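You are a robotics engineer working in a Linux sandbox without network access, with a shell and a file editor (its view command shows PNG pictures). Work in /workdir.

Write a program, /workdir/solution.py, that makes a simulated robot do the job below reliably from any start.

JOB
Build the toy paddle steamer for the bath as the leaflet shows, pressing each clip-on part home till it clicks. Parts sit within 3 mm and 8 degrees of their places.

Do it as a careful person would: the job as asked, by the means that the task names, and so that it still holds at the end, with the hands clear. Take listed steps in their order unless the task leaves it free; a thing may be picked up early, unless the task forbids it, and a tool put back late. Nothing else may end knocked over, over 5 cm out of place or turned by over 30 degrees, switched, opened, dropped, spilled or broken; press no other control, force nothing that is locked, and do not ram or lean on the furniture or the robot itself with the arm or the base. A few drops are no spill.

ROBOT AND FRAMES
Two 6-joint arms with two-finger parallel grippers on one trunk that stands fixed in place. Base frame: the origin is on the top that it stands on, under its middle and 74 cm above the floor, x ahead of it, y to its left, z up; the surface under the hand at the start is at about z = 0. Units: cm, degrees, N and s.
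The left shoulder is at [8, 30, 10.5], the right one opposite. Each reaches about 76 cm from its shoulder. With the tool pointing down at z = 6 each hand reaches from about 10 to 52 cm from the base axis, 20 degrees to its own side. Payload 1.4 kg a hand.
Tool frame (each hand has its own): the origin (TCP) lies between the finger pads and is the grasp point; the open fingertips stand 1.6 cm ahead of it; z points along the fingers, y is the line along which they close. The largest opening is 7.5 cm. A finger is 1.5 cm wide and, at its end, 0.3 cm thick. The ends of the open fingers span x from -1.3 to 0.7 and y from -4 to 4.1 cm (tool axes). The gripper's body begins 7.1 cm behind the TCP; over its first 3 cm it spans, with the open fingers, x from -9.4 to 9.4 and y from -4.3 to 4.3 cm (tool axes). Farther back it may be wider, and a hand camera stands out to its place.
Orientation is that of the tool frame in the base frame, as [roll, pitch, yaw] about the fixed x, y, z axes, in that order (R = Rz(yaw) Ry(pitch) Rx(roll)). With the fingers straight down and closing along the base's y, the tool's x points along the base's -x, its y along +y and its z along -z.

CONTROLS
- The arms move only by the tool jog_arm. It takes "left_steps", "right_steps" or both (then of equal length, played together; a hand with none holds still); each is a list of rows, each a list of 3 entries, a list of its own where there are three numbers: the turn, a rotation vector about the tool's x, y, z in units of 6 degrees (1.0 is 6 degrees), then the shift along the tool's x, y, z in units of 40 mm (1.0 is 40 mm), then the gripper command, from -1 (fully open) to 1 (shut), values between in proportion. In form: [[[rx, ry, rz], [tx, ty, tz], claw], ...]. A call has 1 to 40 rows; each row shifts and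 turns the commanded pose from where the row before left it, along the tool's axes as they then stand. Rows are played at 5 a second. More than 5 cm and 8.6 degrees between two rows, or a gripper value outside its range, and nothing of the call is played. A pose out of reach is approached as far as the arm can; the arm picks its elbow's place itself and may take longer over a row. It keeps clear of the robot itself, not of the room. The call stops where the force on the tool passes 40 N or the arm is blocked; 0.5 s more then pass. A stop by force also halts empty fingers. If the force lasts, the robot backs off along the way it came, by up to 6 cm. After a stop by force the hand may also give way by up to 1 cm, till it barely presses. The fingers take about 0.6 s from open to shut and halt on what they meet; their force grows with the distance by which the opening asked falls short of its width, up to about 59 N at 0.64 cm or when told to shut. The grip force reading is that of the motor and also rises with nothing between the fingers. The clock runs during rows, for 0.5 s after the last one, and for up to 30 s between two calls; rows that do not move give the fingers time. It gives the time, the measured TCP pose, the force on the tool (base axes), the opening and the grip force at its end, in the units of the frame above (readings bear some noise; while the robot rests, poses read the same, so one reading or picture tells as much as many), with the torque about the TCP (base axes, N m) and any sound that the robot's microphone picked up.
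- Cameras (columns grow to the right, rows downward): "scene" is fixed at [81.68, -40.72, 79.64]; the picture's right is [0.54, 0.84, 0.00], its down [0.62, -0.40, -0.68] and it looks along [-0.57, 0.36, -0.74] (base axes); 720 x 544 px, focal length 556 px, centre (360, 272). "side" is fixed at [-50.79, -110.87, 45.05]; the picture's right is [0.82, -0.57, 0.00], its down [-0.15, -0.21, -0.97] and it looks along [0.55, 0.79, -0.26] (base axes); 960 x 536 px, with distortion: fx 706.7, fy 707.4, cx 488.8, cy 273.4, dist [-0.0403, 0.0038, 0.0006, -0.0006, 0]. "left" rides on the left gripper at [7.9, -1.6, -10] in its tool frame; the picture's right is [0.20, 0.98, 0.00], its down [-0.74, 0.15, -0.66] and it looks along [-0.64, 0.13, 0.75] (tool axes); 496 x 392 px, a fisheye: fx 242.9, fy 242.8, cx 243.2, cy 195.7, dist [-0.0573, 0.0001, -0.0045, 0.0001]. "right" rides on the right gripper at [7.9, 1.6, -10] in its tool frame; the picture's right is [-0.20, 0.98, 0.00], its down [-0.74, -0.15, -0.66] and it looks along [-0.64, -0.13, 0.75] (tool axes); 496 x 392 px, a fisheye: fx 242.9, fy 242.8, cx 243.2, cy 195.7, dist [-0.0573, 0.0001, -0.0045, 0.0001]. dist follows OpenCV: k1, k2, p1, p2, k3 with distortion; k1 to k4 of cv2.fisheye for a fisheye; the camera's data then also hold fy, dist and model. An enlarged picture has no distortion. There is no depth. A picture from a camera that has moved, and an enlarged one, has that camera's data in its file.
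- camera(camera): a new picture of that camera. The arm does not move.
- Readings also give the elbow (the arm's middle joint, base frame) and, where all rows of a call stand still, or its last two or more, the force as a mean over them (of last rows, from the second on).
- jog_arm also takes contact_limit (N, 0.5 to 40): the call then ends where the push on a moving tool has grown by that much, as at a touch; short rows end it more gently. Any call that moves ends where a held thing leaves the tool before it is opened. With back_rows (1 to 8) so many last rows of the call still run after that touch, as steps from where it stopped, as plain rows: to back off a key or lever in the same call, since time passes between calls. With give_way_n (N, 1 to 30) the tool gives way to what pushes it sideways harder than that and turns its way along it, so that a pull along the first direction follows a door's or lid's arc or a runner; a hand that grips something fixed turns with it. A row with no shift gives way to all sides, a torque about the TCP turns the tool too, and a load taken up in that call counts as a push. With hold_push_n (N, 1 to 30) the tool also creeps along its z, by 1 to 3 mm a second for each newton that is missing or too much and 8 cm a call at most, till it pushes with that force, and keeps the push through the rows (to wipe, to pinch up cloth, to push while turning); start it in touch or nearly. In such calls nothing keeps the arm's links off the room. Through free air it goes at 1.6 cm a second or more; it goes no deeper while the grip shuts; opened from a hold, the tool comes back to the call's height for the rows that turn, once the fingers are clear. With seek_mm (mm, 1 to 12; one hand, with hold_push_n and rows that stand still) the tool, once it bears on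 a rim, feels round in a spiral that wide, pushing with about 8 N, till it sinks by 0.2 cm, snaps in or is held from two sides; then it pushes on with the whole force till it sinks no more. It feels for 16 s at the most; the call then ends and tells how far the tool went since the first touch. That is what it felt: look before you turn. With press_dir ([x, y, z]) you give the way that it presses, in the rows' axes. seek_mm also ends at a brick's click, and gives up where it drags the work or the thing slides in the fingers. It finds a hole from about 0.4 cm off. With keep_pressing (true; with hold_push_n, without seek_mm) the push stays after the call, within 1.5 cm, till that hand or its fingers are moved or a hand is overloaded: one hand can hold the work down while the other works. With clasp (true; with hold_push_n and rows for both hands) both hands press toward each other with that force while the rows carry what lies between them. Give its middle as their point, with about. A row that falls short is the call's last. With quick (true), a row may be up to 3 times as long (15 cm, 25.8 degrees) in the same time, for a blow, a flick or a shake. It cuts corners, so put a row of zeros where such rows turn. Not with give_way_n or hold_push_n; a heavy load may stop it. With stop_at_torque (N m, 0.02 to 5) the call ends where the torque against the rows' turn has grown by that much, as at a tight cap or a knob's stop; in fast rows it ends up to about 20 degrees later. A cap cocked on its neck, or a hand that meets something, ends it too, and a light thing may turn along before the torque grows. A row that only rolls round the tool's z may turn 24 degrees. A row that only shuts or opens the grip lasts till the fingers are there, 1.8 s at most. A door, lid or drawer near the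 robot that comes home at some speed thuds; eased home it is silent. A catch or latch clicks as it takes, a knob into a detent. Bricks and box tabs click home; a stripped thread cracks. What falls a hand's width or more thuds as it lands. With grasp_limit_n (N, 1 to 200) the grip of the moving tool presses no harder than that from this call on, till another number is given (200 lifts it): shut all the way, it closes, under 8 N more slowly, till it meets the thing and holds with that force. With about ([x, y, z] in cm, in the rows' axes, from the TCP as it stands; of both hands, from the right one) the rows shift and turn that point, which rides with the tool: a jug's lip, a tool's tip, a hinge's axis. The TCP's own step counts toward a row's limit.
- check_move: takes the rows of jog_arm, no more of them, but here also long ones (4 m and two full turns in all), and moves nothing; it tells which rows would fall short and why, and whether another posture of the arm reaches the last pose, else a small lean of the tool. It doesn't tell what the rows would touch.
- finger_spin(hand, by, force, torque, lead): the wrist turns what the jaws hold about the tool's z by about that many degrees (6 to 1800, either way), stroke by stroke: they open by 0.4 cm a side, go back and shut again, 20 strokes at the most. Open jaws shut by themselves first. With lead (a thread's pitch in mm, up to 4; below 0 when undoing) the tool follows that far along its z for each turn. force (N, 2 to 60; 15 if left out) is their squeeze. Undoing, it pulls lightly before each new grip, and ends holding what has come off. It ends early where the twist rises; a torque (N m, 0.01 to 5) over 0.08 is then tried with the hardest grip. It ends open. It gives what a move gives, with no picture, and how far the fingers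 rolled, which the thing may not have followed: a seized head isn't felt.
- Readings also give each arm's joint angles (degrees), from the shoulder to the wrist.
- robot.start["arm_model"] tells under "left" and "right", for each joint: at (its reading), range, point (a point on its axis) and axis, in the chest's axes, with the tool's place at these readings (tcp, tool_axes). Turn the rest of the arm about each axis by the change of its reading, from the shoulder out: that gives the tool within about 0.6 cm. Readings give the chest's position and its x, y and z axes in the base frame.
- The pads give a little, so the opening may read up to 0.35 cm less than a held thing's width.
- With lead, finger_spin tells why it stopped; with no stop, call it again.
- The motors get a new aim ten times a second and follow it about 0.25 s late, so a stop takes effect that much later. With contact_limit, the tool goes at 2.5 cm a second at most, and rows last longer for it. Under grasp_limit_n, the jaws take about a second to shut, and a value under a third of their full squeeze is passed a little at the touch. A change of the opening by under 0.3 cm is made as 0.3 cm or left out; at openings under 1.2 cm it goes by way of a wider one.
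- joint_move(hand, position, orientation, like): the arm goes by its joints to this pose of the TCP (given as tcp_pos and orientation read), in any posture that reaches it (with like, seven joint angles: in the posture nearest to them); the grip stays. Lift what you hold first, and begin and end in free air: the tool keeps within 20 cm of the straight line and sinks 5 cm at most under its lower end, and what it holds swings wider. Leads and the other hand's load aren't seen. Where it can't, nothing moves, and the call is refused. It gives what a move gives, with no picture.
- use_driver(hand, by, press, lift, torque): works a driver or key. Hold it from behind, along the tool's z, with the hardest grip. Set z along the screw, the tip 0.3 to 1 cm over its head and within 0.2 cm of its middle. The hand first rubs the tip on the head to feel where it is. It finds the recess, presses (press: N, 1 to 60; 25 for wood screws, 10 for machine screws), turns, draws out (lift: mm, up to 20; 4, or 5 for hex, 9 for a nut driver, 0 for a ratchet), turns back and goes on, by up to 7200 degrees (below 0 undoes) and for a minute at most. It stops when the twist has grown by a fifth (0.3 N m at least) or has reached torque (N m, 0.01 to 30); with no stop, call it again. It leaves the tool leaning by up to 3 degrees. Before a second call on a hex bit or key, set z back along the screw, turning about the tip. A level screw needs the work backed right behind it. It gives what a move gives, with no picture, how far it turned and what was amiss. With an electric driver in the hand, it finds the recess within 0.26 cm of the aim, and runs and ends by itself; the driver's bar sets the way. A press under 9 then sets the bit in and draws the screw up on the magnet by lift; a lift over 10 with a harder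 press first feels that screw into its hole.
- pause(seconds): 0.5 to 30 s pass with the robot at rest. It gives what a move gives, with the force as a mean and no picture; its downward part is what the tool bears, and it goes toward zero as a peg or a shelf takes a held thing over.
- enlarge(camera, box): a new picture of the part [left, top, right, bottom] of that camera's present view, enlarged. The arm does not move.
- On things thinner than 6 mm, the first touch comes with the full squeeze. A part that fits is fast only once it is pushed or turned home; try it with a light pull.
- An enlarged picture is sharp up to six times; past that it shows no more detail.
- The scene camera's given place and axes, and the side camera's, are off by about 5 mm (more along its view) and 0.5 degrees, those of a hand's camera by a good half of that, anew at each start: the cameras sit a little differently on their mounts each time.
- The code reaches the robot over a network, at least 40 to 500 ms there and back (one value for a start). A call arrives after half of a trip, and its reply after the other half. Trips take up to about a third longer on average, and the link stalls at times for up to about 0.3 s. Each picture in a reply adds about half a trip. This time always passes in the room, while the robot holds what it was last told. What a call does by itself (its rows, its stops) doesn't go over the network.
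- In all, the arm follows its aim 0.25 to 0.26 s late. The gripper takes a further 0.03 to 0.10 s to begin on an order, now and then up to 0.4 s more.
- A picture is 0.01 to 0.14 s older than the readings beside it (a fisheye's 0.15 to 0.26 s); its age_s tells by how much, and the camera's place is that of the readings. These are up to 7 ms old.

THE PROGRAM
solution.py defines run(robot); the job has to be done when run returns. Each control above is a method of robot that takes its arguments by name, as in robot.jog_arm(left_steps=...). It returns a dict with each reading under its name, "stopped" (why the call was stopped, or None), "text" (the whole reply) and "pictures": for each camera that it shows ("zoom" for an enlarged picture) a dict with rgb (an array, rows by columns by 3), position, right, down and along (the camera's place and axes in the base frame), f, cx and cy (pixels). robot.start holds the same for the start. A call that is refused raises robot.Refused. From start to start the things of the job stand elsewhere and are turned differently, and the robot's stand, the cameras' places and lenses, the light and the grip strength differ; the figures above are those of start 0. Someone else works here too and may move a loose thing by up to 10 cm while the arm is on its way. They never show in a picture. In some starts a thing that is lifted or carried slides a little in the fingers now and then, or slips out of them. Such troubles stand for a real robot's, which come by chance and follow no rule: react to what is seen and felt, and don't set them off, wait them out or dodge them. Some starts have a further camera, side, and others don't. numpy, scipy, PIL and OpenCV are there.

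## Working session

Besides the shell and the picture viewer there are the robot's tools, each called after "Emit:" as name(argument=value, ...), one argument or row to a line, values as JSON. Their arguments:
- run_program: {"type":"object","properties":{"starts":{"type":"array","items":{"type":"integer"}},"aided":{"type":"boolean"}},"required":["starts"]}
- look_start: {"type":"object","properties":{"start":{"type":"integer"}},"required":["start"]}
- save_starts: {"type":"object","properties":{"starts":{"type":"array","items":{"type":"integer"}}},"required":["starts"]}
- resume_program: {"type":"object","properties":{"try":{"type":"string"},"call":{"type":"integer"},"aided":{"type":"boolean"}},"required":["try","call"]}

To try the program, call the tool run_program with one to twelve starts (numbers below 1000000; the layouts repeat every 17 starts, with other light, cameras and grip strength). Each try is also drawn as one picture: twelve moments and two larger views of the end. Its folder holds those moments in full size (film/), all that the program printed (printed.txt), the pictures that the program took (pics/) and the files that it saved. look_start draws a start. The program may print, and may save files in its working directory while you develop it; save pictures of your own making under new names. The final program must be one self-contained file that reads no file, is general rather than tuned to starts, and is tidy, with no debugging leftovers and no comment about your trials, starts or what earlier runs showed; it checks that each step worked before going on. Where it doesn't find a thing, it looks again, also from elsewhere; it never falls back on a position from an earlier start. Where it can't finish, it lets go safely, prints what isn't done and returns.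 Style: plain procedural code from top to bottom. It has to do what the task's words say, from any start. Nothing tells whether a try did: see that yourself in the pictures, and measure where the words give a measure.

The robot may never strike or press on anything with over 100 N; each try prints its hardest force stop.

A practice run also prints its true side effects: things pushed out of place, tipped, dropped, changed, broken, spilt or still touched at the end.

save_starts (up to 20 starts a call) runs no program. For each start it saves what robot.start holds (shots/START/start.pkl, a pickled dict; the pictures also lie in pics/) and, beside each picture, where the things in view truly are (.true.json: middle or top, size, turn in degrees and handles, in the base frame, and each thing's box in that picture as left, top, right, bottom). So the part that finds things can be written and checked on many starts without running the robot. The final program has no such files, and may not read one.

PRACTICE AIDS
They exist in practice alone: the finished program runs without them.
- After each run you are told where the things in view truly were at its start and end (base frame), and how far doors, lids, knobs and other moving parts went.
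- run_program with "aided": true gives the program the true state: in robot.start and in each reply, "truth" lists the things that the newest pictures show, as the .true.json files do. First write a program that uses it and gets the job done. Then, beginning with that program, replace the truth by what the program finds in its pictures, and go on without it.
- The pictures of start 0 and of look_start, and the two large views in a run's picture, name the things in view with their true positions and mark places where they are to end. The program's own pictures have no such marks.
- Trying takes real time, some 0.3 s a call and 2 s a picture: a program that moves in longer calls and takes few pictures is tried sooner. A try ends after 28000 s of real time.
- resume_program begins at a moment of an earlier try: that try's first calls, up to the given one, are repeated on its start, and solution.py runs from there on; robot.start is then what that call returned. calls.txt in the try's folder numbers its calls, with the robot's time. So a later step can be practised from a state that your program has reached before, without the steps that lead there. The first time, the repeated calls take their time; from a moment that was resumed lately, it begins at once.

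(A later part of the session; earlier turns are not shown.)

```bash
cd /workdir && cat p/65_hold.py p/70_seat.py
```

```text
# ---------------------------------------------------------------- taking a part and setting it down

# The joints' stiffness in N cm for each radian, and turns that take up the play of those that a descent leaves alone.
STIFFNESS = np.array([28000, 28000, 25000, 930, 930, 930])
PLAY = np.array([0.7, 0, 0, 0, -1.3, 1.3])


def come_down(arm, goal, opening=None):
    """Brings the tool down onto a pose with the play of each joint taken up the same way every time.

    Tells whether it got there; it then also knows better how far the joints lag behind their command.
    """
    q = posture(arm, goal)
    high = raised(arm, q, RUN_UP)
    if leeway(arm, q) < -1.5 or not (close_by(tool(arm), goal, 2.5, 12) or travel(arm["world"], arm, high)):
        return False
    way = np.array([high + PLAY, high + PLAY, high, *np.linspace(high, q, 5)[1:]]) + arm["lag"]
    if not jog(arm, way, opening, cm=1.5, degrees=4):
        return False
    if arm["force"][2] < 5 or not arm["lag"].any():
        arm["lag"] += np.clip(arm["aim"] - arm["q"] - arm["lag"], -3, 3) * (0.6 if arm["lag"].any() else 1)
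    return True


def hover(world, arm, goal, least, opening=None):
    """Takes the hand over a pose, this high or till it is well clear of everything. Tells whether it got there."""
    extra = np.arange(0, 5, 0.5)
    q = np.array([raised(arm, posture(arm, goal), least + height) for height in extra])
    gaps = clearance_at(arm, room(world, arm["held"]), q, arm["gap"] if opening is None else opening)
    best, arm["lag"] = q[np.argmax(np.minimum(gaps, 1.2) - 0.12 * extra)], np.zeros(6)
    note("   hover", extra[np.argmax(np.minimum(gaps, 1.2) - 0.12 * extra)], gaps)  #DEV
    make_way(world, arm)
    return travel(world, arm, raised(arm, best, RUN_UP), opening) and come_down(arm, tool(arm, best))


def bear(arm, goal, point=None, push=None, cm=0.3):
    """Commands the tool to a pose nearby, and beyond it so far that it pushes on a point with this force.

    Tells whether it got there. If the pose is too far off, the tool lets up instead.
    """
    q = posture(arm, goal)
    if leeway(arm, q) < -1.5 or not close_by(tool(arm), goal, 2.5, 12):
        note("BEAR REFUSED", leeway(arm, q), difference(tool(arm), goal, np.zeros(3)))  #DEV
        jog(arm, [arm["q"] + arm["lag"]], cm=cm, rest=0)
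        return False
    give = 0 if push is None else np.degrees(jacobian(arm, point, q).T @ push / STIFFNESS)
    return jog(arm, [q + arm["lag"] + give], cm=cm, degrees=5 * cm, rest=0)


def feel_down(arm, goal, lowest, step=0.3):
    """Lowers the tool toward a pose, to this height above it at most. Tells whether it came to bear on something."""
    free, height = [min(arm["force"][2], 3), 1], tool(arm)[2, 3] - goal[2, 3]
    while height > lowest + 0.02:
        height = max(height - step, lowest)
        arrived = bear(arm, shift(0, 0, height) @ goal)
        off = tool(arm)[:3, 3] - goal[:3, 3]
        note("      down %.2f" % height, off, arm["force"])  #DEV
        if not arrived or arm["force"][2] > np.mean(free) + 3 or off[2] > height + 0.45:
            return True
        free.append(arm["force"][2])
    return False


def rise_by(arm, height):
    """Lifts the tool straight up."""
    steps = int(np.ceil(height / 1.5))
    return jog(arm, [raised(arm, arm["aim"], height * (k + 1) / steps) for k in range(steps)], cm=1.5, rest=0)


def clear_height(kind, T, hand):
    """How far the hand has to rise from its pose till the fingertips are above the part."""
    return np.clip(apply(T, SHAPES[kind]["V"])[:, 2].max() - apply(hand, HAND[:8, :3])[:, 2].min(), 0.6, 5) + 0.4


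def roomy(field, hand, width, least):
    """An opening with room round a part of this width: generous, unless the fingers would then touch something."""
    openings = np.minimum(width + np.linspace(2.2, least, 5), WIDEST)
    gaps = hand_clearance(field, np.array([hand] * 5), openings)
    return openings[np.argmax(np.minimum(gaps, 0.5) + 0.25 * (openings - width))]


def distrust(move):
    """Makes the grasps like this move's dearer."""
    part, G = move["part"], grasps(move["part"]["kind"])[0]
    like = np.exp(((G[:, :3, :3] * G[move["number"], :3, :3]).sum((1, 2)) - 3) / 0.1)
    part["failed"] = part["failed"] + np.outer([2 if arm is move["arm"] else 1 for arm in move["arms"]], like)


def reach_for(world, move):
    """Brings the open fingers round a part, guided by the camera. Gives the part's pose, or nothing if that fails."""
    part, arm, width = move["part"], move["arm"], move["width"]
    kind, planned, goal = part["kind"], part["T"], move["start"] @ move["grasp"]
    over = clear_height(kind, planned, goal)
    make_way(world, arm)
    if not allowed(arm, goal) or not hover(world, arm, goal, over + 1.5, min(width + 2.5, WIDEST)):
        return distrust(move)
    look_round(world, arm, middle_of(kind, planned), part)
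    field = room(world, part)
    for k in range(5):
        seen = look_at(world, arm, part, 0.3 if k else 0.8)
        if part["T"] is None or not alike(kind, part["T"], planned, 1.0, 10):
            return None
        goal = nearest_twin(kind, part["T"], move["start"]) @ move["grasp"]
        opening = roomy(field, goal, width, ROOM_TO_TAKE)
        gap = hand_clearance(field, goal[None], np.array([opening]))[0]
        above = tool(arm, raised(arm, posture(arm, goal), over))
        off = norm(difference(tool(arm), above, np.zeros(3))[3:5])
        note("   off", difference(tool(arm), above, np.zeros(3))[3:], "gap %.2f" % gap, "spare %.1f" % (opening - width), seen)  #DEV
        if k and off < 0.1 + 0.08 * (opening - width) + 0.15 * max(k - 2, 0) and gap > -0.2:
            break
        if k == 4 or gap < -0.2 or leeway(arm, posture(arm, goal)) < -0.5 or not come_down(arm, above, opening):
            return distrust(move)
    if over > 1.2:
        heights = np.linspace(over, 0.8, 4)[1:]
        jog(arm, [raised(arm, posture(arm, goal), height) + arm["lag"] for height in heights], cm=0.6, rest=0)
    if feel_down(arm, goal, 0, 0.45) and tool(arm)[2, 3] > goal[2, 3] + 0.55:
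        note("BLOCKED on the way down")  #DEV
        rise_by(arm, over + 1)
        look_at(world, arm, part, 0.8)
        return distrust(move)
    if tool(arm)[2, 3] > goal[2, 3] + 0.1 and arm["force"][2] < 4:
        bear(arm, shift(0, 0, goal[2, 3] - tool(arm)[2, 3]) @ goal)
    note("at grasp", difference(tool(arm), goal, np.zeros(3))[3:], arm["force"])  #DEV
    return goal @ inv(move["grasp"])


def take(world, move):
    """Picks a part up as planned. Tells whether it is in the hand; if not, its pose is renewed or forgotten."""
    part, arm, width, bite = move["part"], move["arm"], move["width"], move["grasp"]
    T = reach_for(world, move)
    if T is None:
        return False
    grip = inv(tool(arm)) @ T
    jog(arm, [], width - 0.25, rest=2)
    jog(arm, [], 0, rest=2)
    note("closed", "gap %.2f width %.2f" % (arm["gap"], width), arm["reply"][arm["hand"] + "_gripper_force"], arm["force"])  #DEV
    point, line = apply(grip, bite[:3, 3]), grip[:3, :3] @ bite[:3, 1]
    grip = nudge(grip, np.r_[rotvec(turn_between(line, [0, np.sign(line[1]), 0])), 0, -point[1], 0], point)
    part.update(T=None, grip=grip, taken=middle_of(part["kind"], grip), width=width)
    part["bite"] = bite  #DEV
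    arm.update(held=part, move=move)
    if abs(arm["gap"] - width) < 0.5:
        rise_by(arm, 2.5)
        if still_held(world, arm):
            note("grip off plan", np.degrees(difference(part["grip"], inv(bite), SHAPES[part["kind"]]["middle"])[:3]), difference(part["grip"], inv(bite), SHAPES[part["kind"]]["middle"])[3:])  #DEV
            return True
    else:
        let_go(world, arm)
        look_at(world, arm, part, 0.8)
    distrust(move)
    return False


def dropped(arm):
    """Tells whether the fingers have closed on nothing; the part that they held is then forgotten."""
    part = arm["held"]
    if part and arm["gap"] < 0.4 * part["width"] - 0.05:
        note("DROPPED", part["kind"])  #DEV
        arm["held"] = None
        lose(part, tool(arm) @ part.pop("grip"))
    return arm["held"] is None


def still_held(world, arm):
    """Tells whether the part is in the hand, and renews its pose there."""
    if arm["held"] and look_in_hand(world, arm):
        arm["held"]["width"] = min(arm["held"]["width"], arm["gap"] + 0.35)
    return not dropped(arm)


def let_go(world, arm):
    """Opens the fingers and lifts them off the part."""
    part, field = arm["held"], room(world)
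    part["T"], arm["held"] = tool(arm) @ part.pop("grip"), None
    jog(arm, [], roomy(field, tool(arm), max(part["width"], arm["gap"]), ROOM_TO_LEAVE), rest=3)
    rise_by(arm, clear_height(part["kind"], part["T"], tool(arm)) + 0.8)


def holding(arm, end, height=0):
    """The tool's pose at which the held part is this high above the pose end."""
    return shift(0, 0, height) @ end @ inv(arm["held"]["grip"])


def held_off(arm, end):
    """The turn and the shift by which the held part lies off the pose end."""
    return difference(tool(arm) @ arm["held"]["grip"], end, np.zeros(3))


def suited(world, move, end):
    """The twin of the pose end that suits the grip as it really is, and whether the hand has room there."""
    arm, step, kind = move["arm"], move["step"], move["part"]["kind"]
    ends = end @ twins(kind)
    if kind in ROUND or kind == "shaft":
        spins = [pose(rot(np.radians(a) * np.eye(3)[1 if kind == "shaft" else 2])) for a in range(-14, 15, 2)]
        ends = (ends[:, None] @ np.array(spins)).reshape(-1, 4, 4)
    tools, field = ends @ inv(arm["held"]["grip"]), room(world)
    turn = np.sqrt(np.maximum(3 - (tools[:, :3, :3] * (end @ move["grasp"])[:3, :3]).sum((1, 2)), 0))
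    gap = np.minimum(hand_clearance(field, tools, np.full(len(ends), move["width"] + ROOM_TO_LEAVE)), 0.3)
    above = shift(0, 0, step["entry"] + HOVER if step else 1) @ tools
    free = np.minimum(leeway(arm, posture(arm, tools)), leeway(arm, posture(arm, above)))
    k = np.argmin(turn - 3 * gap - 0.15 * np.minimum(free, 3) + 9 * ((gap < -0.15) | (free < -0.5)))
    note("   suited turn %.2f gap %.2f free %.1f" % (turn[k], gap[k], free[k]))  #DEV
    return ends[k], gap[k] > -0.15 and free[k] > -0.5


def set_down(world, move, end, anyhow=False):
    """Sets the held part down on the table or board, at the pose end. Tells whether the hand is empty."""
    arm, part = move["arm"], move["part"]
    if not hover(world, arm, holding(arm, end), 2.2):
        return dropped(arm)
    look_round(world, arm, end[:3, 3], part)
    if not still_held(world, arm):
        return True
    end, fits = suited(world, dict(move, step=None), end)
    if anyhow and not fits:
        end = move["start"] @ move["grasp"] @ part["grip"]
    elif not fits:
        return False
    if not come_down(arm, holding(arm, end, 1.0)):
        return dropped(arm)
    if feel_down(arm, holding(arm, end), -1.2, 0.25):
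        bear(arm, shift(0, 0, -0.1) @ tool(arm))
    if not dropped(arm):
        let_go(world, arm)
        if look_at(world, arm, part, 0.5) and alike(part["kind"], part["T"], end, 0.4, 6):
            part["T"] = end
    return True


def put_back(world, move):
    """Sets the held part down on a free spot in a pose that the hand can give it, or else where it was taken."""
    arm, part, field = move["arm"], move["part"], room(world)
    kind = part["kind"]
    distrust(move)
    if dropped(arm):
        return
    ends = np.array([move["start"]] + [pose(rz(a), spot) @ rest @ twin for spot in free_spots(world, field, kind, None)
                                       for rest in rests(kind) for a in range(0, 360, 30) for twin in twins(kind)])
    prices = hand_prices(arm, field, ends @ inv(part["grip"]), np.full(len(ends), move["width"] + ROOM_TO_LEAVE), 2)
    note("PUT BACK", kind, prices.min())  #DEV
    prices[0] += 9
    for k in np.argsort(prices)[:3]:
        if prices[k] < np.inf and set_down(world, dict(move, grasp=inv(part["grip"])), ends[k]):
            return
    if not set_down(world, move, move["start"] @ move["grasp"] @ part["grip"], True):
        let_go(world, arm)


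# ---------------------------------------------------------------- putting a part on the boat

# The parts that clip on: the height of their tops, and the opening of the fingertips that press on them.
CLIPS = dict(mast=(9.19, 0), lantern=(3.9, 0), knob=(2.8, 0), cabin=(2.98, 0), guard=(2.98, 0), wheelhouse=(2.99, 0),
             funnel=(4.6, 1.45), roof=(1.5, 0), flag=(2.0, 0))
TIP = np.array([-0.05, 0, FINGER[0, 0]])

# The most that the wrist is asked to bear, in N cm, and how far the arm bends unread, in cm for each N.
WRIST_TORQUE, FLEX = 300, 0.021


def base_of(world, step):
    """The seated part that takes the step's part."""
    seat = seat_of(world, step)[:3, 3]
    return min((part for part in world["parts"] if part["seated"] and part["kind"] == step["onto"]),
               key=lambda part: norm(part["T"][:3, 3] - seat))


def seek(arm, mm):
    """Lets the tool feel round for the hole on whose rim it bears."""
    down = (inv(chain(arm["q"])[6]) @ chain(posture(arm, shift(0, 0, -0.3) @ tool(arm)))[6])[:3, 3]
    before = tool(arm)  #DEV
    jog(arm, [], rest=3, hold_push_n=9, seek_mm=mm, press_dir=unit(down).tolist())
    note("   SEEK", mm, (tool(arm) - before)[:3, 3], arm["force"], "tool z", tool(arm)[:3, 2])  #DEV
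    arm.update(aim=arm["q"] + arm["lag"], adrift=True)


def next_aim(misses, sight):
    """The offset from a seat that is likeliest to go in, after these offsets didn't. Depth is seen least well."""
    grid = np.stack(np.meshgrid(*[np.linspace(-0.5, 0.5, 41)] * 2), -1).reshape(-1, 2)
    odds = np.exp(-0.5 * (norm(grid) / 0.13) ** 2 + 0.5 * (grid @ sight[:2] / 0.14) ** 2)
    for miss in misses:
        odds *= 1 - 0.7 * np.exp(-0.5 * (norm(grid - miss) / 0.1) ** 2)
    return grid[odds.argmax()]


def line_up(world, arm, step, end, aim):
    """Hovers the held part over the pose end, offset by aim. Gives the pose under it, or nothing if that fails."""
    kind, entry, seen = step["kind"], step["entry"], shift(*aim) @ end
    point, reach = end[:3, 3] + entry * UP, 0 if kind in ROUND else 0.5 * SHAPES[kind]["radius"]
    for k in range(7):
        if not come_down(arm, holding(arm, seen, entry + HOVER + 0.3 * (k == 0))) or dropped(arm):
            return None
        move = look_at_boat(world, arm, base_of(world, step), point, max(8, SHAPES[kind]["radius"] + 4))
        if move is None:
            return None
        seen = shift(*aim) @ move @ end
        off = held_off(arm, seen)
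        note("   align", np.degrees(off[:3]), off[3:] - (entry + HOVER) * UP, arm["force"], arm["lag"])  #DEV
        if norm(off[3:5]) + reach * abs(off[2]) < 0.07 + 0.015 * k and off[5] > entry - 0.1:
            break
    return seen if norm(off[3:5]) < 0.5 else None


def press(world, arm, goal, point, forces, snaps):
    """Pushes on a point of the boat ever harder and then to and fro, till there is a snap. Tells whether there was one.

    The push aims inside the edge of the hull's bottom, so that it doesn't heel the boat over.
    """
    def height():
        return tool(arm)[2, 3] + FLEX * max(arm["force"][2], 0) - goal[2, 3]

    x, y, _ = apply(inv(world["boat"]), point)
    way, first = unit(apply(world["boat"], [x, np.clip(y, -3.8, 3.8), 0]) - point), height()
    pushes, low = [force * way for force in forces], first
    pushes += [pushes[-1] + 2 * rz(a)[0] for a in (0, 180, 90, 270) if forces[-1] > 12]
    for push in pushes:
        if world["snap"] > snaps or low < first - 0.8 or not bear(arm, shift(0, 0, low) @ goal, point, push):
            break
        low = min(low, height() + 0.1)
        note("      press", norm(push), (tool(arm) - goal)[:3, 3], arm["force"], "low %.2f" % (low - first))  #DEV
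    bear(arm, shift(0, 0, min(low, height()) - 0.05) @ goal, cm=0.5)
    return world["snap"] > snaps


def press_held(world, arm, end, snaps):
    """Presses the held part down on its seat, as hard as it needs and the wrist allows. Tells whether it snapped."""
    kind, point = arm["held"]["kind"], end[:3, 3]
    most = min(22 if kind in CLIPS else 10, WRIST_TORQUE / norm(jacobian(arm, point)[2, 3:]))
    return press(world, arm, holding(arm, end), point, np.linspace(most, 8, int(most / 4))[::-1], snaps)


def fit_on(world, move, end):
    """Feeds the held part onto its pin or into its socket, presses it down and lets go. Tells whether it went on.

    A part that is to be taken again is let go just above its seat, lest it clip on. After a miss, the height of the
    touch tells how far the camera misjudges the part; so does an end of the deck that has found its pin.
    """
    arm, part, step = move["arm"], move["part"], move["step"]
    entry, base, radius = step["entry"], base_of(world, step), max(8, SHAPES[part["kind"]]["radius"] + 4)
    lowest, within = -0.8 if move["last"] else 0.4, min(0.8 * entry, 0.4 + 0.3 * entry, 0.8)

    def off_seat():
        look_in_hand(world, arm)
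        bend = look_at_boat(world, arm, base, end[:3, 3], radius, True)
        return np.full(6, 9.0) if bend is None else held_off(arm, bend @ end)

    def sunk(off, height):
        return (-0.7 < off[5] - bias[2] < height and norm(off[3:5] - bias[:2]) < 1 and norm(off[:2]) < np.radians(12)
                and (part["kind"] in ROUND or abs(off[2]) < np.radians(4.5)))

    if not hover(world, arm, holding(arm, end), entry + HOVER + 1.0):
        return False
    look_at_boat(world, arm, base, end[:3, 3], 20)
    bias, misses, snaps = np.zeros(3), [], world["snap"]
    for k in range(6):
        if not still_held(world, arm):
            return False
        end, fits = suited(world, move, end)
        sight = unit(end[:3, 3] + entry * UP - camera(arm)[:3, 3])
        aim = bias + np.r_[next_aim([miss - bias[:2] for miss in misses], sight), 0]
        seen = line_up(world, arm, step, end, aim) if fits else None
        if seen is None:
            return False
        if entry < 1.5 or not feel_down(arm, holding(arm, seen), entry - 0.9):
            feel_down(arm, holding(arm, seen), lowest, 0.3 + 0.1 * (entry > 1.5))
        if dropped(arm):
            return False
        off = touch = off_seat()
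        note("   touch", np.degrees(off[:3]), off[3:], "entry", entry, "aim", aim, arm["force"])  #DEV
        on_the_rim = world["snap"] == snaps and sunk(off, entry + 0.5) and not sunk(off, within)
        if on_the_rim and move["last"] and (k or entry > 1.5):
            seek(arm, min(3 + k, 8))
            off = off_seat()
            note("   sought", np.degrees(off[:3]), off[3:], arm["force"])  #DEV
            seen[:2, 3] += held_off(arm, seen)[3:5]
        entered = sunk(off, within)
        if move["last"] and (entered or world["snap"] > snaps):
            part["fast"] = press_held(world, arm, seen, snaps)
            if dropped(arm):
                return False
            entered = part["fast"] or sunk(off_seat(), min(0.4, 0.22 + 0.2 * entry))
            note("   pressed", part["fast"], entered)  #DEV
        if entered:
            let_go(world, arm)
            part["T"] = end
            return True
        misses.append(touch[3:5])
        if part["kind"] == "deck" and sunk(off, 1.3):
            lower = min((off[3:] + np.cross(off[:3], x * end[:3, 0]) for x in (-10.9, 9.5)), key=lambda at: at[2])
            bias[:2], misses = 0.3 * bias[:2] + 0.7 * lower[:2], []
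        elif abs(touch[5] - entry) < 0.4 and part["kind"] != "deck":
            bias += 0.6 * ((touch[5] - entry) * sight / min(sight[2], -0.6) - bias)
        note("MISS", part["kind"], k + 1, "bias", bias)  #DEV
        rise_by(arm, np.clip(entry + 1.0 - held_off(arm, end)[5], 1.0, entry + 1.5))
    return False


def seen_on(world, arm, part, seat):
    """Tells whether the hand's camera shows the part on its seat, and gives the pose that fits best, if one does."""
    kind, shape, others = part["kind"], SHAPES[part["kind"]], jaws(arm) + bodies(world, part)
    point, axis = middle_of(kind, seat), seat[:3, 1 if kind == "shaft" else 2]
    sure = locate(world, arm, hand_view(arm, point, max(9, shape["radius"] + 4)), boat_marks(world, part), point)
    view = hand_view(arm, point, shape["radius"] + 1.5)
    keep("on_" + kind, view, others, kind=kind, expected=seat, tool=tool(arm))  #DEV
    free = refit(view, kind, seat, spread(4, 0.3), 0.4, others)
    prior = spread(1 + 14 * np.abs(axis), (0.02, 0.02, 0.1))
    near = max((fit(view, [(shape, HERE)], T, prior, 0.2, others, np.zeros(3), seat, 500)
                for T in [seat] + ([free["T"]] if free else [])), key=lambda r: r["support"])
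    off = difference(nearest_twin(kind, near["T"], seat), seat, np.zeros(3))
    turn = np.degrees(norm(np.cross(off[:3], axis) if kind == "shaft" else off[:3]))
    colour = colour_match(view, shape, near["T"], others)[0]
    note("IS ON?", kind, "%.2f free %.2f colour %.2f" % (near["support"], free["support"] if free else 0, colour), np.degrees(off[:3]), off[3:], sure, part["fast"])  #DEV
    plain = near["support"] > free["support"] - 0.12 if free else near["support"] + colour > 0.8
    return plain and norm(off[3:] / (0.3, 0.3, 0.4)) < (1 if sure else 1.5) and turn < 7, free and free["T"]


def is_on(world, arm, part, seat):
    """Tells whether the part is on its seat, by a second look if need be; if not, its pose is renewed or forgotten."""
    on, first = seen_on(world, arm, part, seat)
    if on or part["fast"]:
        return True
    arm = view_from_above(world, middle_of(part["kind"], seat), SHAPES[part["kind"]]["radius"])
    on, second = seen_on(world, arm, part, seat)
    if not on and (first is not None or second is not None):
        part.update(T=first if second is None else second, seated=False)
    elif not on:
        lose(part, seat)
    return on


def carry(world, move):
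    """Makes one planned move of a part, which is marked as seated if that brought it home."""
    part, arm = move["part"], move["arm"]
    part["moves"] += 1
    if not take(world, move):
        return
    end, fits = suited(world, move, move["end"])
    if fits and not move["step"]:
        set_down(world, move, end)
    elif fits and fit_on(world, move, end):
        part["seated"] = move["last"]
        part["seated"] &= is_on(world, arm, part, part["T"])
    if arm["held"]:
        put_back(world, move)
    if part["T"] is not None and not alike(part["kind"], part["T"], move["start"], 2, 20):
        part["failed"] = 0


def pointing(arm, point):
    """The turns of the tool in which an arm may point down at a place."""
    outward = np.degrees(np.arctan2(*(point - arm["shoulder"][:3, 3])[1::-1]))
    return [rz(outward) @ ry(90 - lean) @ rz(sway) @ rx(roll) @ TOOL[:3, :3]
            for lean in range(-24, 57, 4) for sway in (-10, 0, 10) for roll in range(-105, 106, 15)]


def pressing_poses(world, part, point, opening):
    """A few good poses of either hand for pressing on a point of a part with the fingertips, the best first."""
    field, options = room(world, part), []
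    for arm in world["arms"].values():
        tools = np.array([pose(R, point - R @ TIP) for R in pointing(arm, point)])
        prices = (hand_prices(arm, field, tools, np.full(len(tools), opening), 2)
                  + 2 * seating_prices(arm, tools, point) + (3 + 20 * opening) * tools[:, 2, 1] ** 2)
        options += [(prices[k] + 0.1 * n, arm, tools[k]) for n, k in enumerate(np.argsort(prices)[:12:6])]
    return [option[1:] for option in sorted(options, key=lambda option: option[0]) if option[0] < np.inf]


def press_home(world, part):
    """Presses on a seated part with the fingertips, in one way and another, till it snaps or is off its seat."""
    top, opening = CLIPS[part["kind"]]
    point = apply(part["T"], [1.2 * (part["kind"] == "cabin"), 0, top])
    for arm, goal in pressing_poses(world, part, point, opening)[:2]:
        note("press plan", part["kind"], arm["hand"], "tool z", goal[:3, 2], posture(arm, goal))  #DEV
        if not hover(world, arm, goal, 2.0, opening):
            continue
        seen, snaps, off = look_at_boat(world, arm, part, point, 20), world["snap"], np.inf
        for k in range(5):
            if off > 0.08 + 0.02 * k and seen is not None and come_down(arm, shift(0, 0, 0.7) @ seen @ goal):
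                seen = look_at_boat(world, arm, part, point, 8)
                off = np.inf if seen is None else norm((tool(arm) - seen @ goal)[:2, 3])
                note("   align", off)  #DEV
        if off < 0.3:
            goal = shift(*apply(seen, point) - point) @ goal
            feel_down(arm, goal, -0.7)
            part["fast"] = press(world, arm, goal, apply(goal, TIP), (12, 16, 20, 24, 28, 31), snaps)
        rise_by(arm, 2.5)
        if not is_on(world, arm, part, part["T"]) or part["fast"]:
            return
```

```bash
cd /workdir && cat p/63_close.py; grep -n "^def " p/30_fit.py p/35_search.py p/40_arm.py p/55_survey.py p/60_grasp.py p/00_head.py; grep -n "def pointing" -A14 p/60_grasp.py; grep -n "def hand_prices" -A22 p/60_grasp.py; grep -n "def view_from_above" -A26 p/55_survey.py
```

```text
# ---------------------------------------------------------------- seeing parts from close by

def black_end_found(view, result, prior, others):
    """A funnel's outline is nearly the same either way round: this is the fit whose colours match."""
    shape = SHAPES["funnel"]
    T = result["T"] @ pose(rx(180), 2 * shape["middle"])
    if colour_match(view, shape, T, others)[0] < colour_match(view, shape, result["T"], others)[0] + 0.1:
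        return result
    note("FUNNEL FLIPPED")  #DEV
    return fit(view, [(shape, HERE)], T, prior, 0.15, others, count=500)


def front_end_found(view, result, prior, others):
    """The cabin's ends differ only in what stands on its top: this is the better fit of the two ways round."""
    turned = fit(view, [(SHAPES["cabin"], HERE)], result["T"] @ pose(rz(180)), prior, 0.15, others, count=500)
    turned = fit(view, [(SHAPES["cabin"], HERE)], turned["T"], prior * 0.5, 0.06, others, count=500, rounds=2)
    note("   cabin %.2f turned %.2f" % (result["support"], turned["support"]))  #DEV
    return turned if turned["support"] > result["support"] + 0.06 else result


def refit(view, kind, T, prior, reach, others, turn=180):
    """The fit of a part that is expected at T, or nothing; if need be, further afield and turned by up to turn."""
    shape, point = SHAPES[kind], middle_of(kind, T)
    start = shift(*slide(view, [(shape, T)], others, reach)) @ T
    results = [fit(view, [(shape, HERE)], S, prior, r, others, mean=T) for S, r in ((T, 0.5 * reach), (start, 0.2))]
    result = max(results, key=lambda r: r["support"])
    if result["support"] < 0.6:
        turn = 40 if kind == "ballast" else turn
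        looks = (T @ twins(kind))[:, :3, :3].reshape(-1, 9)
        found = search(view, kind, point, 1 + 1.5 * reach,
                       lambda R: (R.reshape(-1, 9) @ looks.T).max(1) > 0.99 + 2 * np.cos(np.radians(turn)), others, 0.7)
        if found["score"] > GOOD and alike(kind, found["T"], T, 9, turn + 1):
            hidden = max(shown(view, kind, result["T"], others) - shown(view, kind, found["T"], others), 0)
            lead = 0.05 if alike(kind, found["T"], T, 9, 35) or result["support"] < 0.45 else 0.12 + 0.6 * hidden
            result = found if found["support"] > result["support"] + lead else result
    if result["points"] > 30:
        result = fit(view, [(shape, HERE)], result["T"], prior * 0.5, 0.06, others, count=500, rounds=2)
        result["T"] = nearest_twin(kind, result["T"], T)
    if kind == "funnel":
        result = black_end_found(view, result, prior, others)
    elif kind == "cabin":
        result = front_end_found(view, result, prior, others)
    note("refit", kind, "support %.2f n %d" % (result["support"], result["points"]),  #DEV
         np.degrees(difference(result["T"], T, shape["middle"])[:3]), difference(result["T"], T, shape["middle"])[3:])  #DEV
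    show("refit_" + kind, view, [(shape, result["T"])], others)  #DEV
    return result if result["support"] > 0.45 and result["points"] > 30 else None


def lose(part, T):
    """Forgets the pose of a part that isn't where it was thought to be, at T."""
    note("LOST", part["kind"])  #DEV
    part.update(T=None, seated=False, fast=False, last=middle_of(part["kind"], T), failed=0)


def look_at(world, arm, part, reach):
    """Renews the pose of a loose part from where the hand is, or forgets it. Tells whether it was seen."""
    kind, others = part["kind"], jaws(arm) + bodies(world, part)
    view = hand_view(arm, middle_of(kind, part["T"]), SHAPES[kind]["radius"] + 2 * reach + 0.5)
    keep("at_" + kind, view, others, kind=kind, expected=part["T"], tool=tool(arm), reach=reach, boat=world["boat"])  #DEV
    free = refit(view, kind, part["T"], spread(5, (reach, reach, 0.3)), reach, others)
    if free:
        resting = rested(world, view, kind, free, others) or free
        deeper = middle_of(kind, free["T"]) - middle_of(kind, resting["T"])
        trust = 1 if resting["support"] > free["support"] + 0.02 else 0.7 * np.exp(-(norm(deeper) / 0.7) ** 4)
        part["T"] = lifted(world, view, kind, shift(*deeper * (1 - trust)) @ resting["T"])
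    elif shown(view, kind, part["T"], others) > 0.4:
        lose(part, part["T"])
    return bool(free)


def look_round(world, arm, point, without):
    """Takes the hand's bearings, and renews the poses of the loose parts next to the point that are in plain view."""
    view = hand_view(arm, point, 40)
    locate(world, arm, view, landmarks_of(world), point)
    for part in loose_parts(world):
        near = norm(apply(part["T"], skin(part["kind"])[:200]) - point).min() < SHAPES[without["kind"]]["radius"] + 3
        others = jaws(arm) + bodies(world, part)
        if part is not without and near and shown(view, part["kind"], part["T"], others) > 0.75:
            look_at(world, arm, part, 0.8)


def look_in_hand(world, arm):
    """Renews the pose of the held part in the hand. Tells whether it was seen there.

    Unless the part has slid, its distance from the camera is a blend of what is seen and of how it was taken.
    """
    part, T = arm["held"], tool(arm)
    kind, axes = part["kind"], np.kron(np.eye(2), T[:3, :3])
    expected = T @ part["grip"]
    view = hand_view(arm, middle_of(kind, expected), SHAPES[kind]["radius"] + 1.5)
    others = jaws(arm)[:3] + bodies(world)
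    keep("hand_" + kind, view, others, kind=kind, expected=expected, tool=T, gap=arm["gap"], bite=part["bite"], hand=arm["hand"])  #DEV
    prior = axes @ spread((0.2, 3, 0.2), (0.1, 0.04, 0.1)) @ axes.T
    result = arm["gap"] > 0.2 and refit(view, kind, expected, prior, 0.4, others, 100)
    if result:
        off = apply(T, part["taken"]) - middle_of(kind, result["T"])
        sight = unit(middle_of(kind, expected) - view["T"][:3, 3])
        trust = np.exp(-(norm(np.cross(off, sight)) / 0.25) ** 4 - (off @ sight / 0.5) ** 4)
        back = sight * (off @ sight) * trust * (0.65 if kind in ("ballast", "motor") else 0.4)
        part["grip"] = inv(T) @ shift(*back) @ result["T"]
    return bool(result)


def settled(world, arm, view, part):
    """The pose that a seated part has within its play."""
    kind = part["kind"]
    prior = spread((1.5, 1.5, 0.1) if kind == "mast" else (0.3, 0.3, 1), (0.07, 0.07, 0.03))
    result = fit(view, [(SHAPES[kind], HERE)], part["T"], prior, 0.15, jaws(arm) + bodies(world, part), np.zeros(3),
                 count=600, rounds=2)
    note("   settled", kind, "%.2f n %d" % (result["support"], result["points"]), np.degrees(difference(result["T"], part["T"], np.zeros(3))[:3]), difference(result["T"], part["T"], np.zeros(3))[3:])  #DEV
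    return result["T"] if result["support"] > 0.45 else part["T"]


def look_at_boat(world, arm, base, point, radius, loaded=False):
    """Gives the move by which a seated part, the base, is seen off its nominal pose; nothing if the boat isn't seen.

    The hand takes its bearings from the picture, unless it is loaded and bends; then the bend is part of the move.
    """
    view, move = hand_view(arm, point, radius), HERE
    marks = landmarks_of(world) if radius > 12 else boat_marks(world)
    if loaded or not locate(world, arm, view, marks, point):
        for reach in (0.5, 0.1):
            result = fit(view, marks, move, spread(1, 0.4), reach, hiding(world, arm, marks), point, HERE, 600, 2)
            move = result["T"] if result["support"] > 0.3 else move
        note("   boat support %.2f" % result["support"], np.degrees(difference(move, HERE, point)[:3]), difference(move, HERE, point)[3:])  #DEV
        show("loaded", view, [(s, move @ T) for s, T in marks], hiding(world, arm, marks))  #DEV
        if move is HERE:
            return None
        view["T"] = inv(move) @ view["T"]
    return move @ settled(world, arm, view, base) @ inv(base["T"])


def flat_width(view, middle, along, across):
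    """How wide the evenly coloured face round a point is in one direction."""
    lengths, width = np.arange(0.7, 1.7, 0.01), 0
    for side in (1, -1):
        places = middle + side * lengths[:, None] * along + np.linspace(-0.7, 0.7, 15)[:, None, None] * across
        profile = sample(view["image"], project(view, places)).mean(0)
        width += lengths[6 + np.argmax(norm(profile[6:] - profile[:-6]) > 0.035 * (profile[0, 0] + 20))]
    return width


def upright_first(T):
    """The axes of a pose, beginning with the one that stands most nearly upright."""
    return np.roll(T[:3, :3].T, -np.abs(T[2, :3]).argmax(), 0)


def right_side_up(world, part):
    """The ballast is nearly a cube: a look square onto its upper face tells which way its short side lies."""
    up = upright_first(part["T"])[0]
    arm = view_from_above(world, middle_of("ballast", part["T"]), 2, facing=up * np.sign(up[2]))
    if look_at(world, arm, part, 0.8):
        middle, (up, x, y) = middle_of("ballast", part["T"]), upright_first(part["T"])
        view, top = hand_view(arm, middle, 3), middle + 1.24 * up * np.sign(up[2])
        length, width = flat_width(view, top, x, y), flat_width(view, top, y, x)
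        note("   ballast sides %.2f %.2f" % (length, width), part["T"][2, 2], unit(view["T"][:3, 3] - top) @ up)  #DEV
        if 1.9 < min(length, width) and max(length, width) < 2.55:
            short = up if abs(length - width) < 0.11 else x if length < width else y
            part["T"] = nudge(part["T"], np.r_[rotvec(turn_between(part["T"][:3, 2], short)), 0, 0, 0], middle)
        look_at(world, arm, part, 0.3)


p/30_fit.py:6:def make_view(picture, camera):
p/30_fit.py:13:def given_camera(picture):
p/30_fit.py:18:def pixels(view, X):
p/30_fit.py:23:def project(view, points):
p/30_fit.py:27:def rays(view, uv):
p/30_fit.py:32:def in_picture(view, uv, margin=2):
p/30_fit.py:36:def cast(view, bodies, uv):
p/30_fit.py:67:def edge_points(view, bodies, others, count):
p/30_fit.py:101:def sample(image, uv):
p/30_fit.py:106:def edge_peaks(view, points, reach):
p/30_fit.py:122:def sensitivity(view, points, pivot):
p/30_fit.py:129:def spread(turn, move):
p/30_fit.py:134:def match(J, where, strength, d, sigma):
p/30_fit.py:141:def fit(view, pieces, T, prior, reach, others=(), pivot=None, mean=None, count=300, rounds=3):
p/30_fit.py:168:def slide(view, bodies, others, reach, count=150):
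p/30_fit.py:184:def edge_field(image):
p/35_search.py:12:def rise(x, middle, width):
p/35_search.py:16:def likeness(image, colour):
p/35_search.py:29:def looking(direction):
p/35_search.py:34:def aimed(view, point, scale, half):
p/35_search.py:46:def body_points(view, bodies, others, count):
p/35_search.py:59:def beyond(points, distance):
p/35_search.py:71:def templates(kind):
p/35_search.py:101:def guesses(view, kind, point, radius, allowed, number):
p/35_search.py:139:def symmetries(kind):
p/35_search.py:154:def nearest_twin(kind, T, other):
p/35_search.py:165:def alike(kind, A, B, move, turn):
p/35_search.py:171:def colour_match(view, shape, T, others):
p/35_search.py:185:def search(view, kind, point, radius, allowed, others=(), depth=1.0, number=8):
p/40_arm.py:18:def chain(q):
p/40_arm.py:32:def solve(T):
p/40_arm.py:50:def own_side(arm, q):
p/40_arm.py:55:def leeway(arm, q):
p/40_arm.py:62:def slip(d):
p/40_arm.py:66:def tool_reading(hand, reply):
p/40_arm.py:71:def make_arm(world, robot, hand):
p/40_arm.py:81:def read(arm, reply):
p/40_arm.py:94:def frames_of(arm, q=None, errors=None):
p/40_arm.py:102:def tool(arm, q=None):
p/40_arm.py:106:def mount(arm, errors=None):
p/40_arm.py:111:def posture(arm, T):
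p/40_arm.py:118:def jacobian(arm, point, q=None):
p/40_arm.py:125:def between(a, b, cm, degrees):
p/40_arm.py:133:def rows_for(path, opening):
p/40_arm.py:140:def jog(arm, postures, opening=None, cm=4.0, degrees=8.0, rest=1, **options):
p/40_arm.py:156:def steady(arm):
p/55_survey.py:13:def likely(kind, thorough=False):
p/55_survey.py:27:def sides(kind):
p/55_survey.py:33:def middle_of(kind, T):
p/55_survey.py:37:def floors(world, point, reach):
p/55_survey.py:48:def sinking(ground, points, sight):
p/55_survey.py:58:def rested(world, view, kind, free, others):
p/55_survey.py:78:def lifted(world, view, kind, T):
p/55_survey.py:86:def outline(view, shape, T):
p/55_survey.py:92:def chart(world, arm, view):
p/55_survey.py:113:def overlap(world, kind, T):
p/55_survey.py:124:def identify(world, arm, kinds, point, reach, thorough=False):
p/55_survey.py:142:def loose_parts(world):
p/55_survey.py:146:def missing(world, kind=None):
p/55_survey.py:151:def blurred(image, cm):
p/55_survey.py:156:def scan(world, arm, thorough=False):
p/55_survey.py:198:def make_way(world, arm):
p/55_survey.py:205:def survey(world, arm, lookouts, thorough=False):
p/55_survey.py:214:def view_from_above(world, point, size, choice=0, facing=None):
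p/55_survey.py:243:def plausible(world, kind, point):
p/55_survey.py:250:def confusable(kind, other):
p/55_survey.py:255:def sort_out(world, part):
p/55_survey.py:270:def follow_leads(world):
p/55_survey.py:290:def sightings(world, arm, kind, point):
p/55_survey.py:314:def set_up(robot, world):
p/55_survey.py:328:def take_stock(world):
p/60_grasp.py:35:def grasps(kind):
p/60_grasp.py:60:def twins(kind):
p/60_grasp.py:69:def levelled(kind, T):
p/60_grasp.py:78:def crowding(world, tools):
p/60_grasp.py:85:def hand_prices(arm, field, tools, openings, lift):
p/60_grasp.py:100:def seating_prices(arm, tools, point):
p/60_grasp.py:107:def grip_prices(world, field, kind, poses, step=None):
p/60_grasp.py:140:def rest_at(kind, R):
p/60_grasp.py:145:def rests(kind):
p/60_grasp.py:150:def free_spots(world, field, kind, shunned, number=9):
p/60_grasp.py:171:def near_spots(world, part, step):
p/60_grasp.py:179:def stopovers(world, field, part, step, aside):
p/60_grasp.py:194:def plan_move(world, part, step, aside=False):
p/60_grasp.py:234:def seat_of(world, step):
p/60_grasp.py:239:def take_price(world, part, field):
p/00_head.py:22:def rx(a):
p/00_head.py:27:def ry(a):
p/00_head.py:32:def rz(a):
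p/00_head.py:37:def pose(R=None, p=(0, 0, 0)):
p/00_head.py:45:def shift(x, y, z):
p/00_head.py:49:def inv(T):
p/00_head.py:53:def apply(T, points):
p/00_head.py:57:def rot(vector):
p/00_head.py:61:def rotvec(R):
p/00_head.py:65:def angle(R):
p/00_head.py:69:def norm(v):
p/00_head.py:73:def unit(v):
p/00_head.py:77:def turn_between(a, b):
p/00_head.py:85:def nudge(T, d, pivot):
p/00_head.py:91:def difference(T, T0, local):
p/00_head.py:96:def close_by(T, T0, cm, degrees):
85:def hand_prices(arm, field, tools, openings, lift):
86-    """The price of having the hand at each pose and of lifting it from there; infinite where it can't be done."""
87-    q, prices = posture(arm, tools), np.full(len(tools), np.inf)
88-    k = np.flatnonzero(leeway(arm, q) > 1)
89-    free = np.minimum(leeway(arm, q[k]), leeway(arm, posture(arm, shift(0, 0, lift) @ tools[k])))
90-    fits = (free > 1) & (hand_clearance(field, tools[k], openings[k], HAND[:16]) > 0.04)
91-    k, free = k[fits], free[fits]
92-    gap = np.minimum(hand_clearance(field, tools[k], openings[k]), arm_clearance(field, frames_of(arm, q[k])))
93-    k, free, gap = k[gap > 0.04], free[gap > 0.04], gap[gap > 0.04]
94-    far = np.maximum(norm(tools[k, :2, 3] - arm["shoulder"][:2, 3]) - 40, 0)
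95-    prices[k] = (0.06 / gap + 2.5 / (free + 2) + 0.004 * far ** 2 + 0.4 * (1 + tools[k, 2, 2])
96-                 + 0.15 * crowding(arm["world"], tools[k]) ** 2)
97-    return prices
98-
99-
100-def seating_prices(arm, tools, point):
101-    """What is added where a part is to be seated at the point: for a low view, and for a push that bends the wrist."""
102-    sight = unit(point - (tools @ mount(arm))[:, :3, 3])
103-    lever = jacobian(arm, np.tile(point, (len(tools), 1)), posture(arm, tools))[:, 2, 3:]
104-    return 2.5 * (1 + sight[:, 2]) ** 2 + (lever ** 2).sum(1) / 200
105-
106-
107-def grip_prices(world, field, kind, poses, step=None):
214:def view_from_above(world, point, size, choice=0, facing=None):
215-    """Takes a hand to where its camera has a clear view of a thing of this size at the point. Gives that arm.
216-
217-    Each higher choice is a view from another side. With facing, the camera is to lie in that direction.
218-    """
219-    field, options = room(world), []
220-    turns = [(lean, sway, roll) for lean in range(5, 56, 10) for sway in (-25, 0, 25) for roll in range(-100, 101, 50)]
221-    for arm in world["arms"].values():
222-        q = np.array([gaze(arm, point, far + size, *turn, 20) for turn in turns for far in (20, 25, 30)])
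223-        q = q[(leeway(arm, q) > 3) & (tool(arm, q)[:, 2, 3] > 10)]
224-        for each in q[clearance_at(arm, field, q, 0) > 1.5] if len(q) else ():
225-            to_eye = (tool(arm, each) @ mount(arm))[:3, 3] - point
226-            line = point + np.linspace(size + 0.5, 14, 15)[:, None] * unit(to_eye)
227-            slant = 3 * abs(unit(to_eye)[2] - 0.8) if facing is None else 8 * norm(unit(to_eye) - facing)
228-            blocked = 2 * max(1.5 - clearance(field, line, 0), 0)
229-            options.append([0.1 * norm(to_eye) + slant + blocked, unit(to_eye), arm, each])
230-        lookout = LOOKOUTS[2 * (point[1] * SIDE[arm["hand"]] > 30)]
231-        options.append([20 + norm(point - arm["shoulder"][:3, 3]), UP, arm, own_side(arm, lookout)])
232-    for _ in range(choice):
233-        taken = min(options, key=lambda option: option[0])[1]
234-        for option in options:
235-            option[0] += 3 * np.exp(-(norm(option[1] - taken) / 0.5) ** 2)
236-    _, _, arm, q = min(options, key=lambda option: option[0])
237-    make_way(world, arm)
238-    travel(world, arm, q, 0)
239-    locate(world, arm, hand_view(arm, point, 40), landmarks_of(world), point)
240-    return arm
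```

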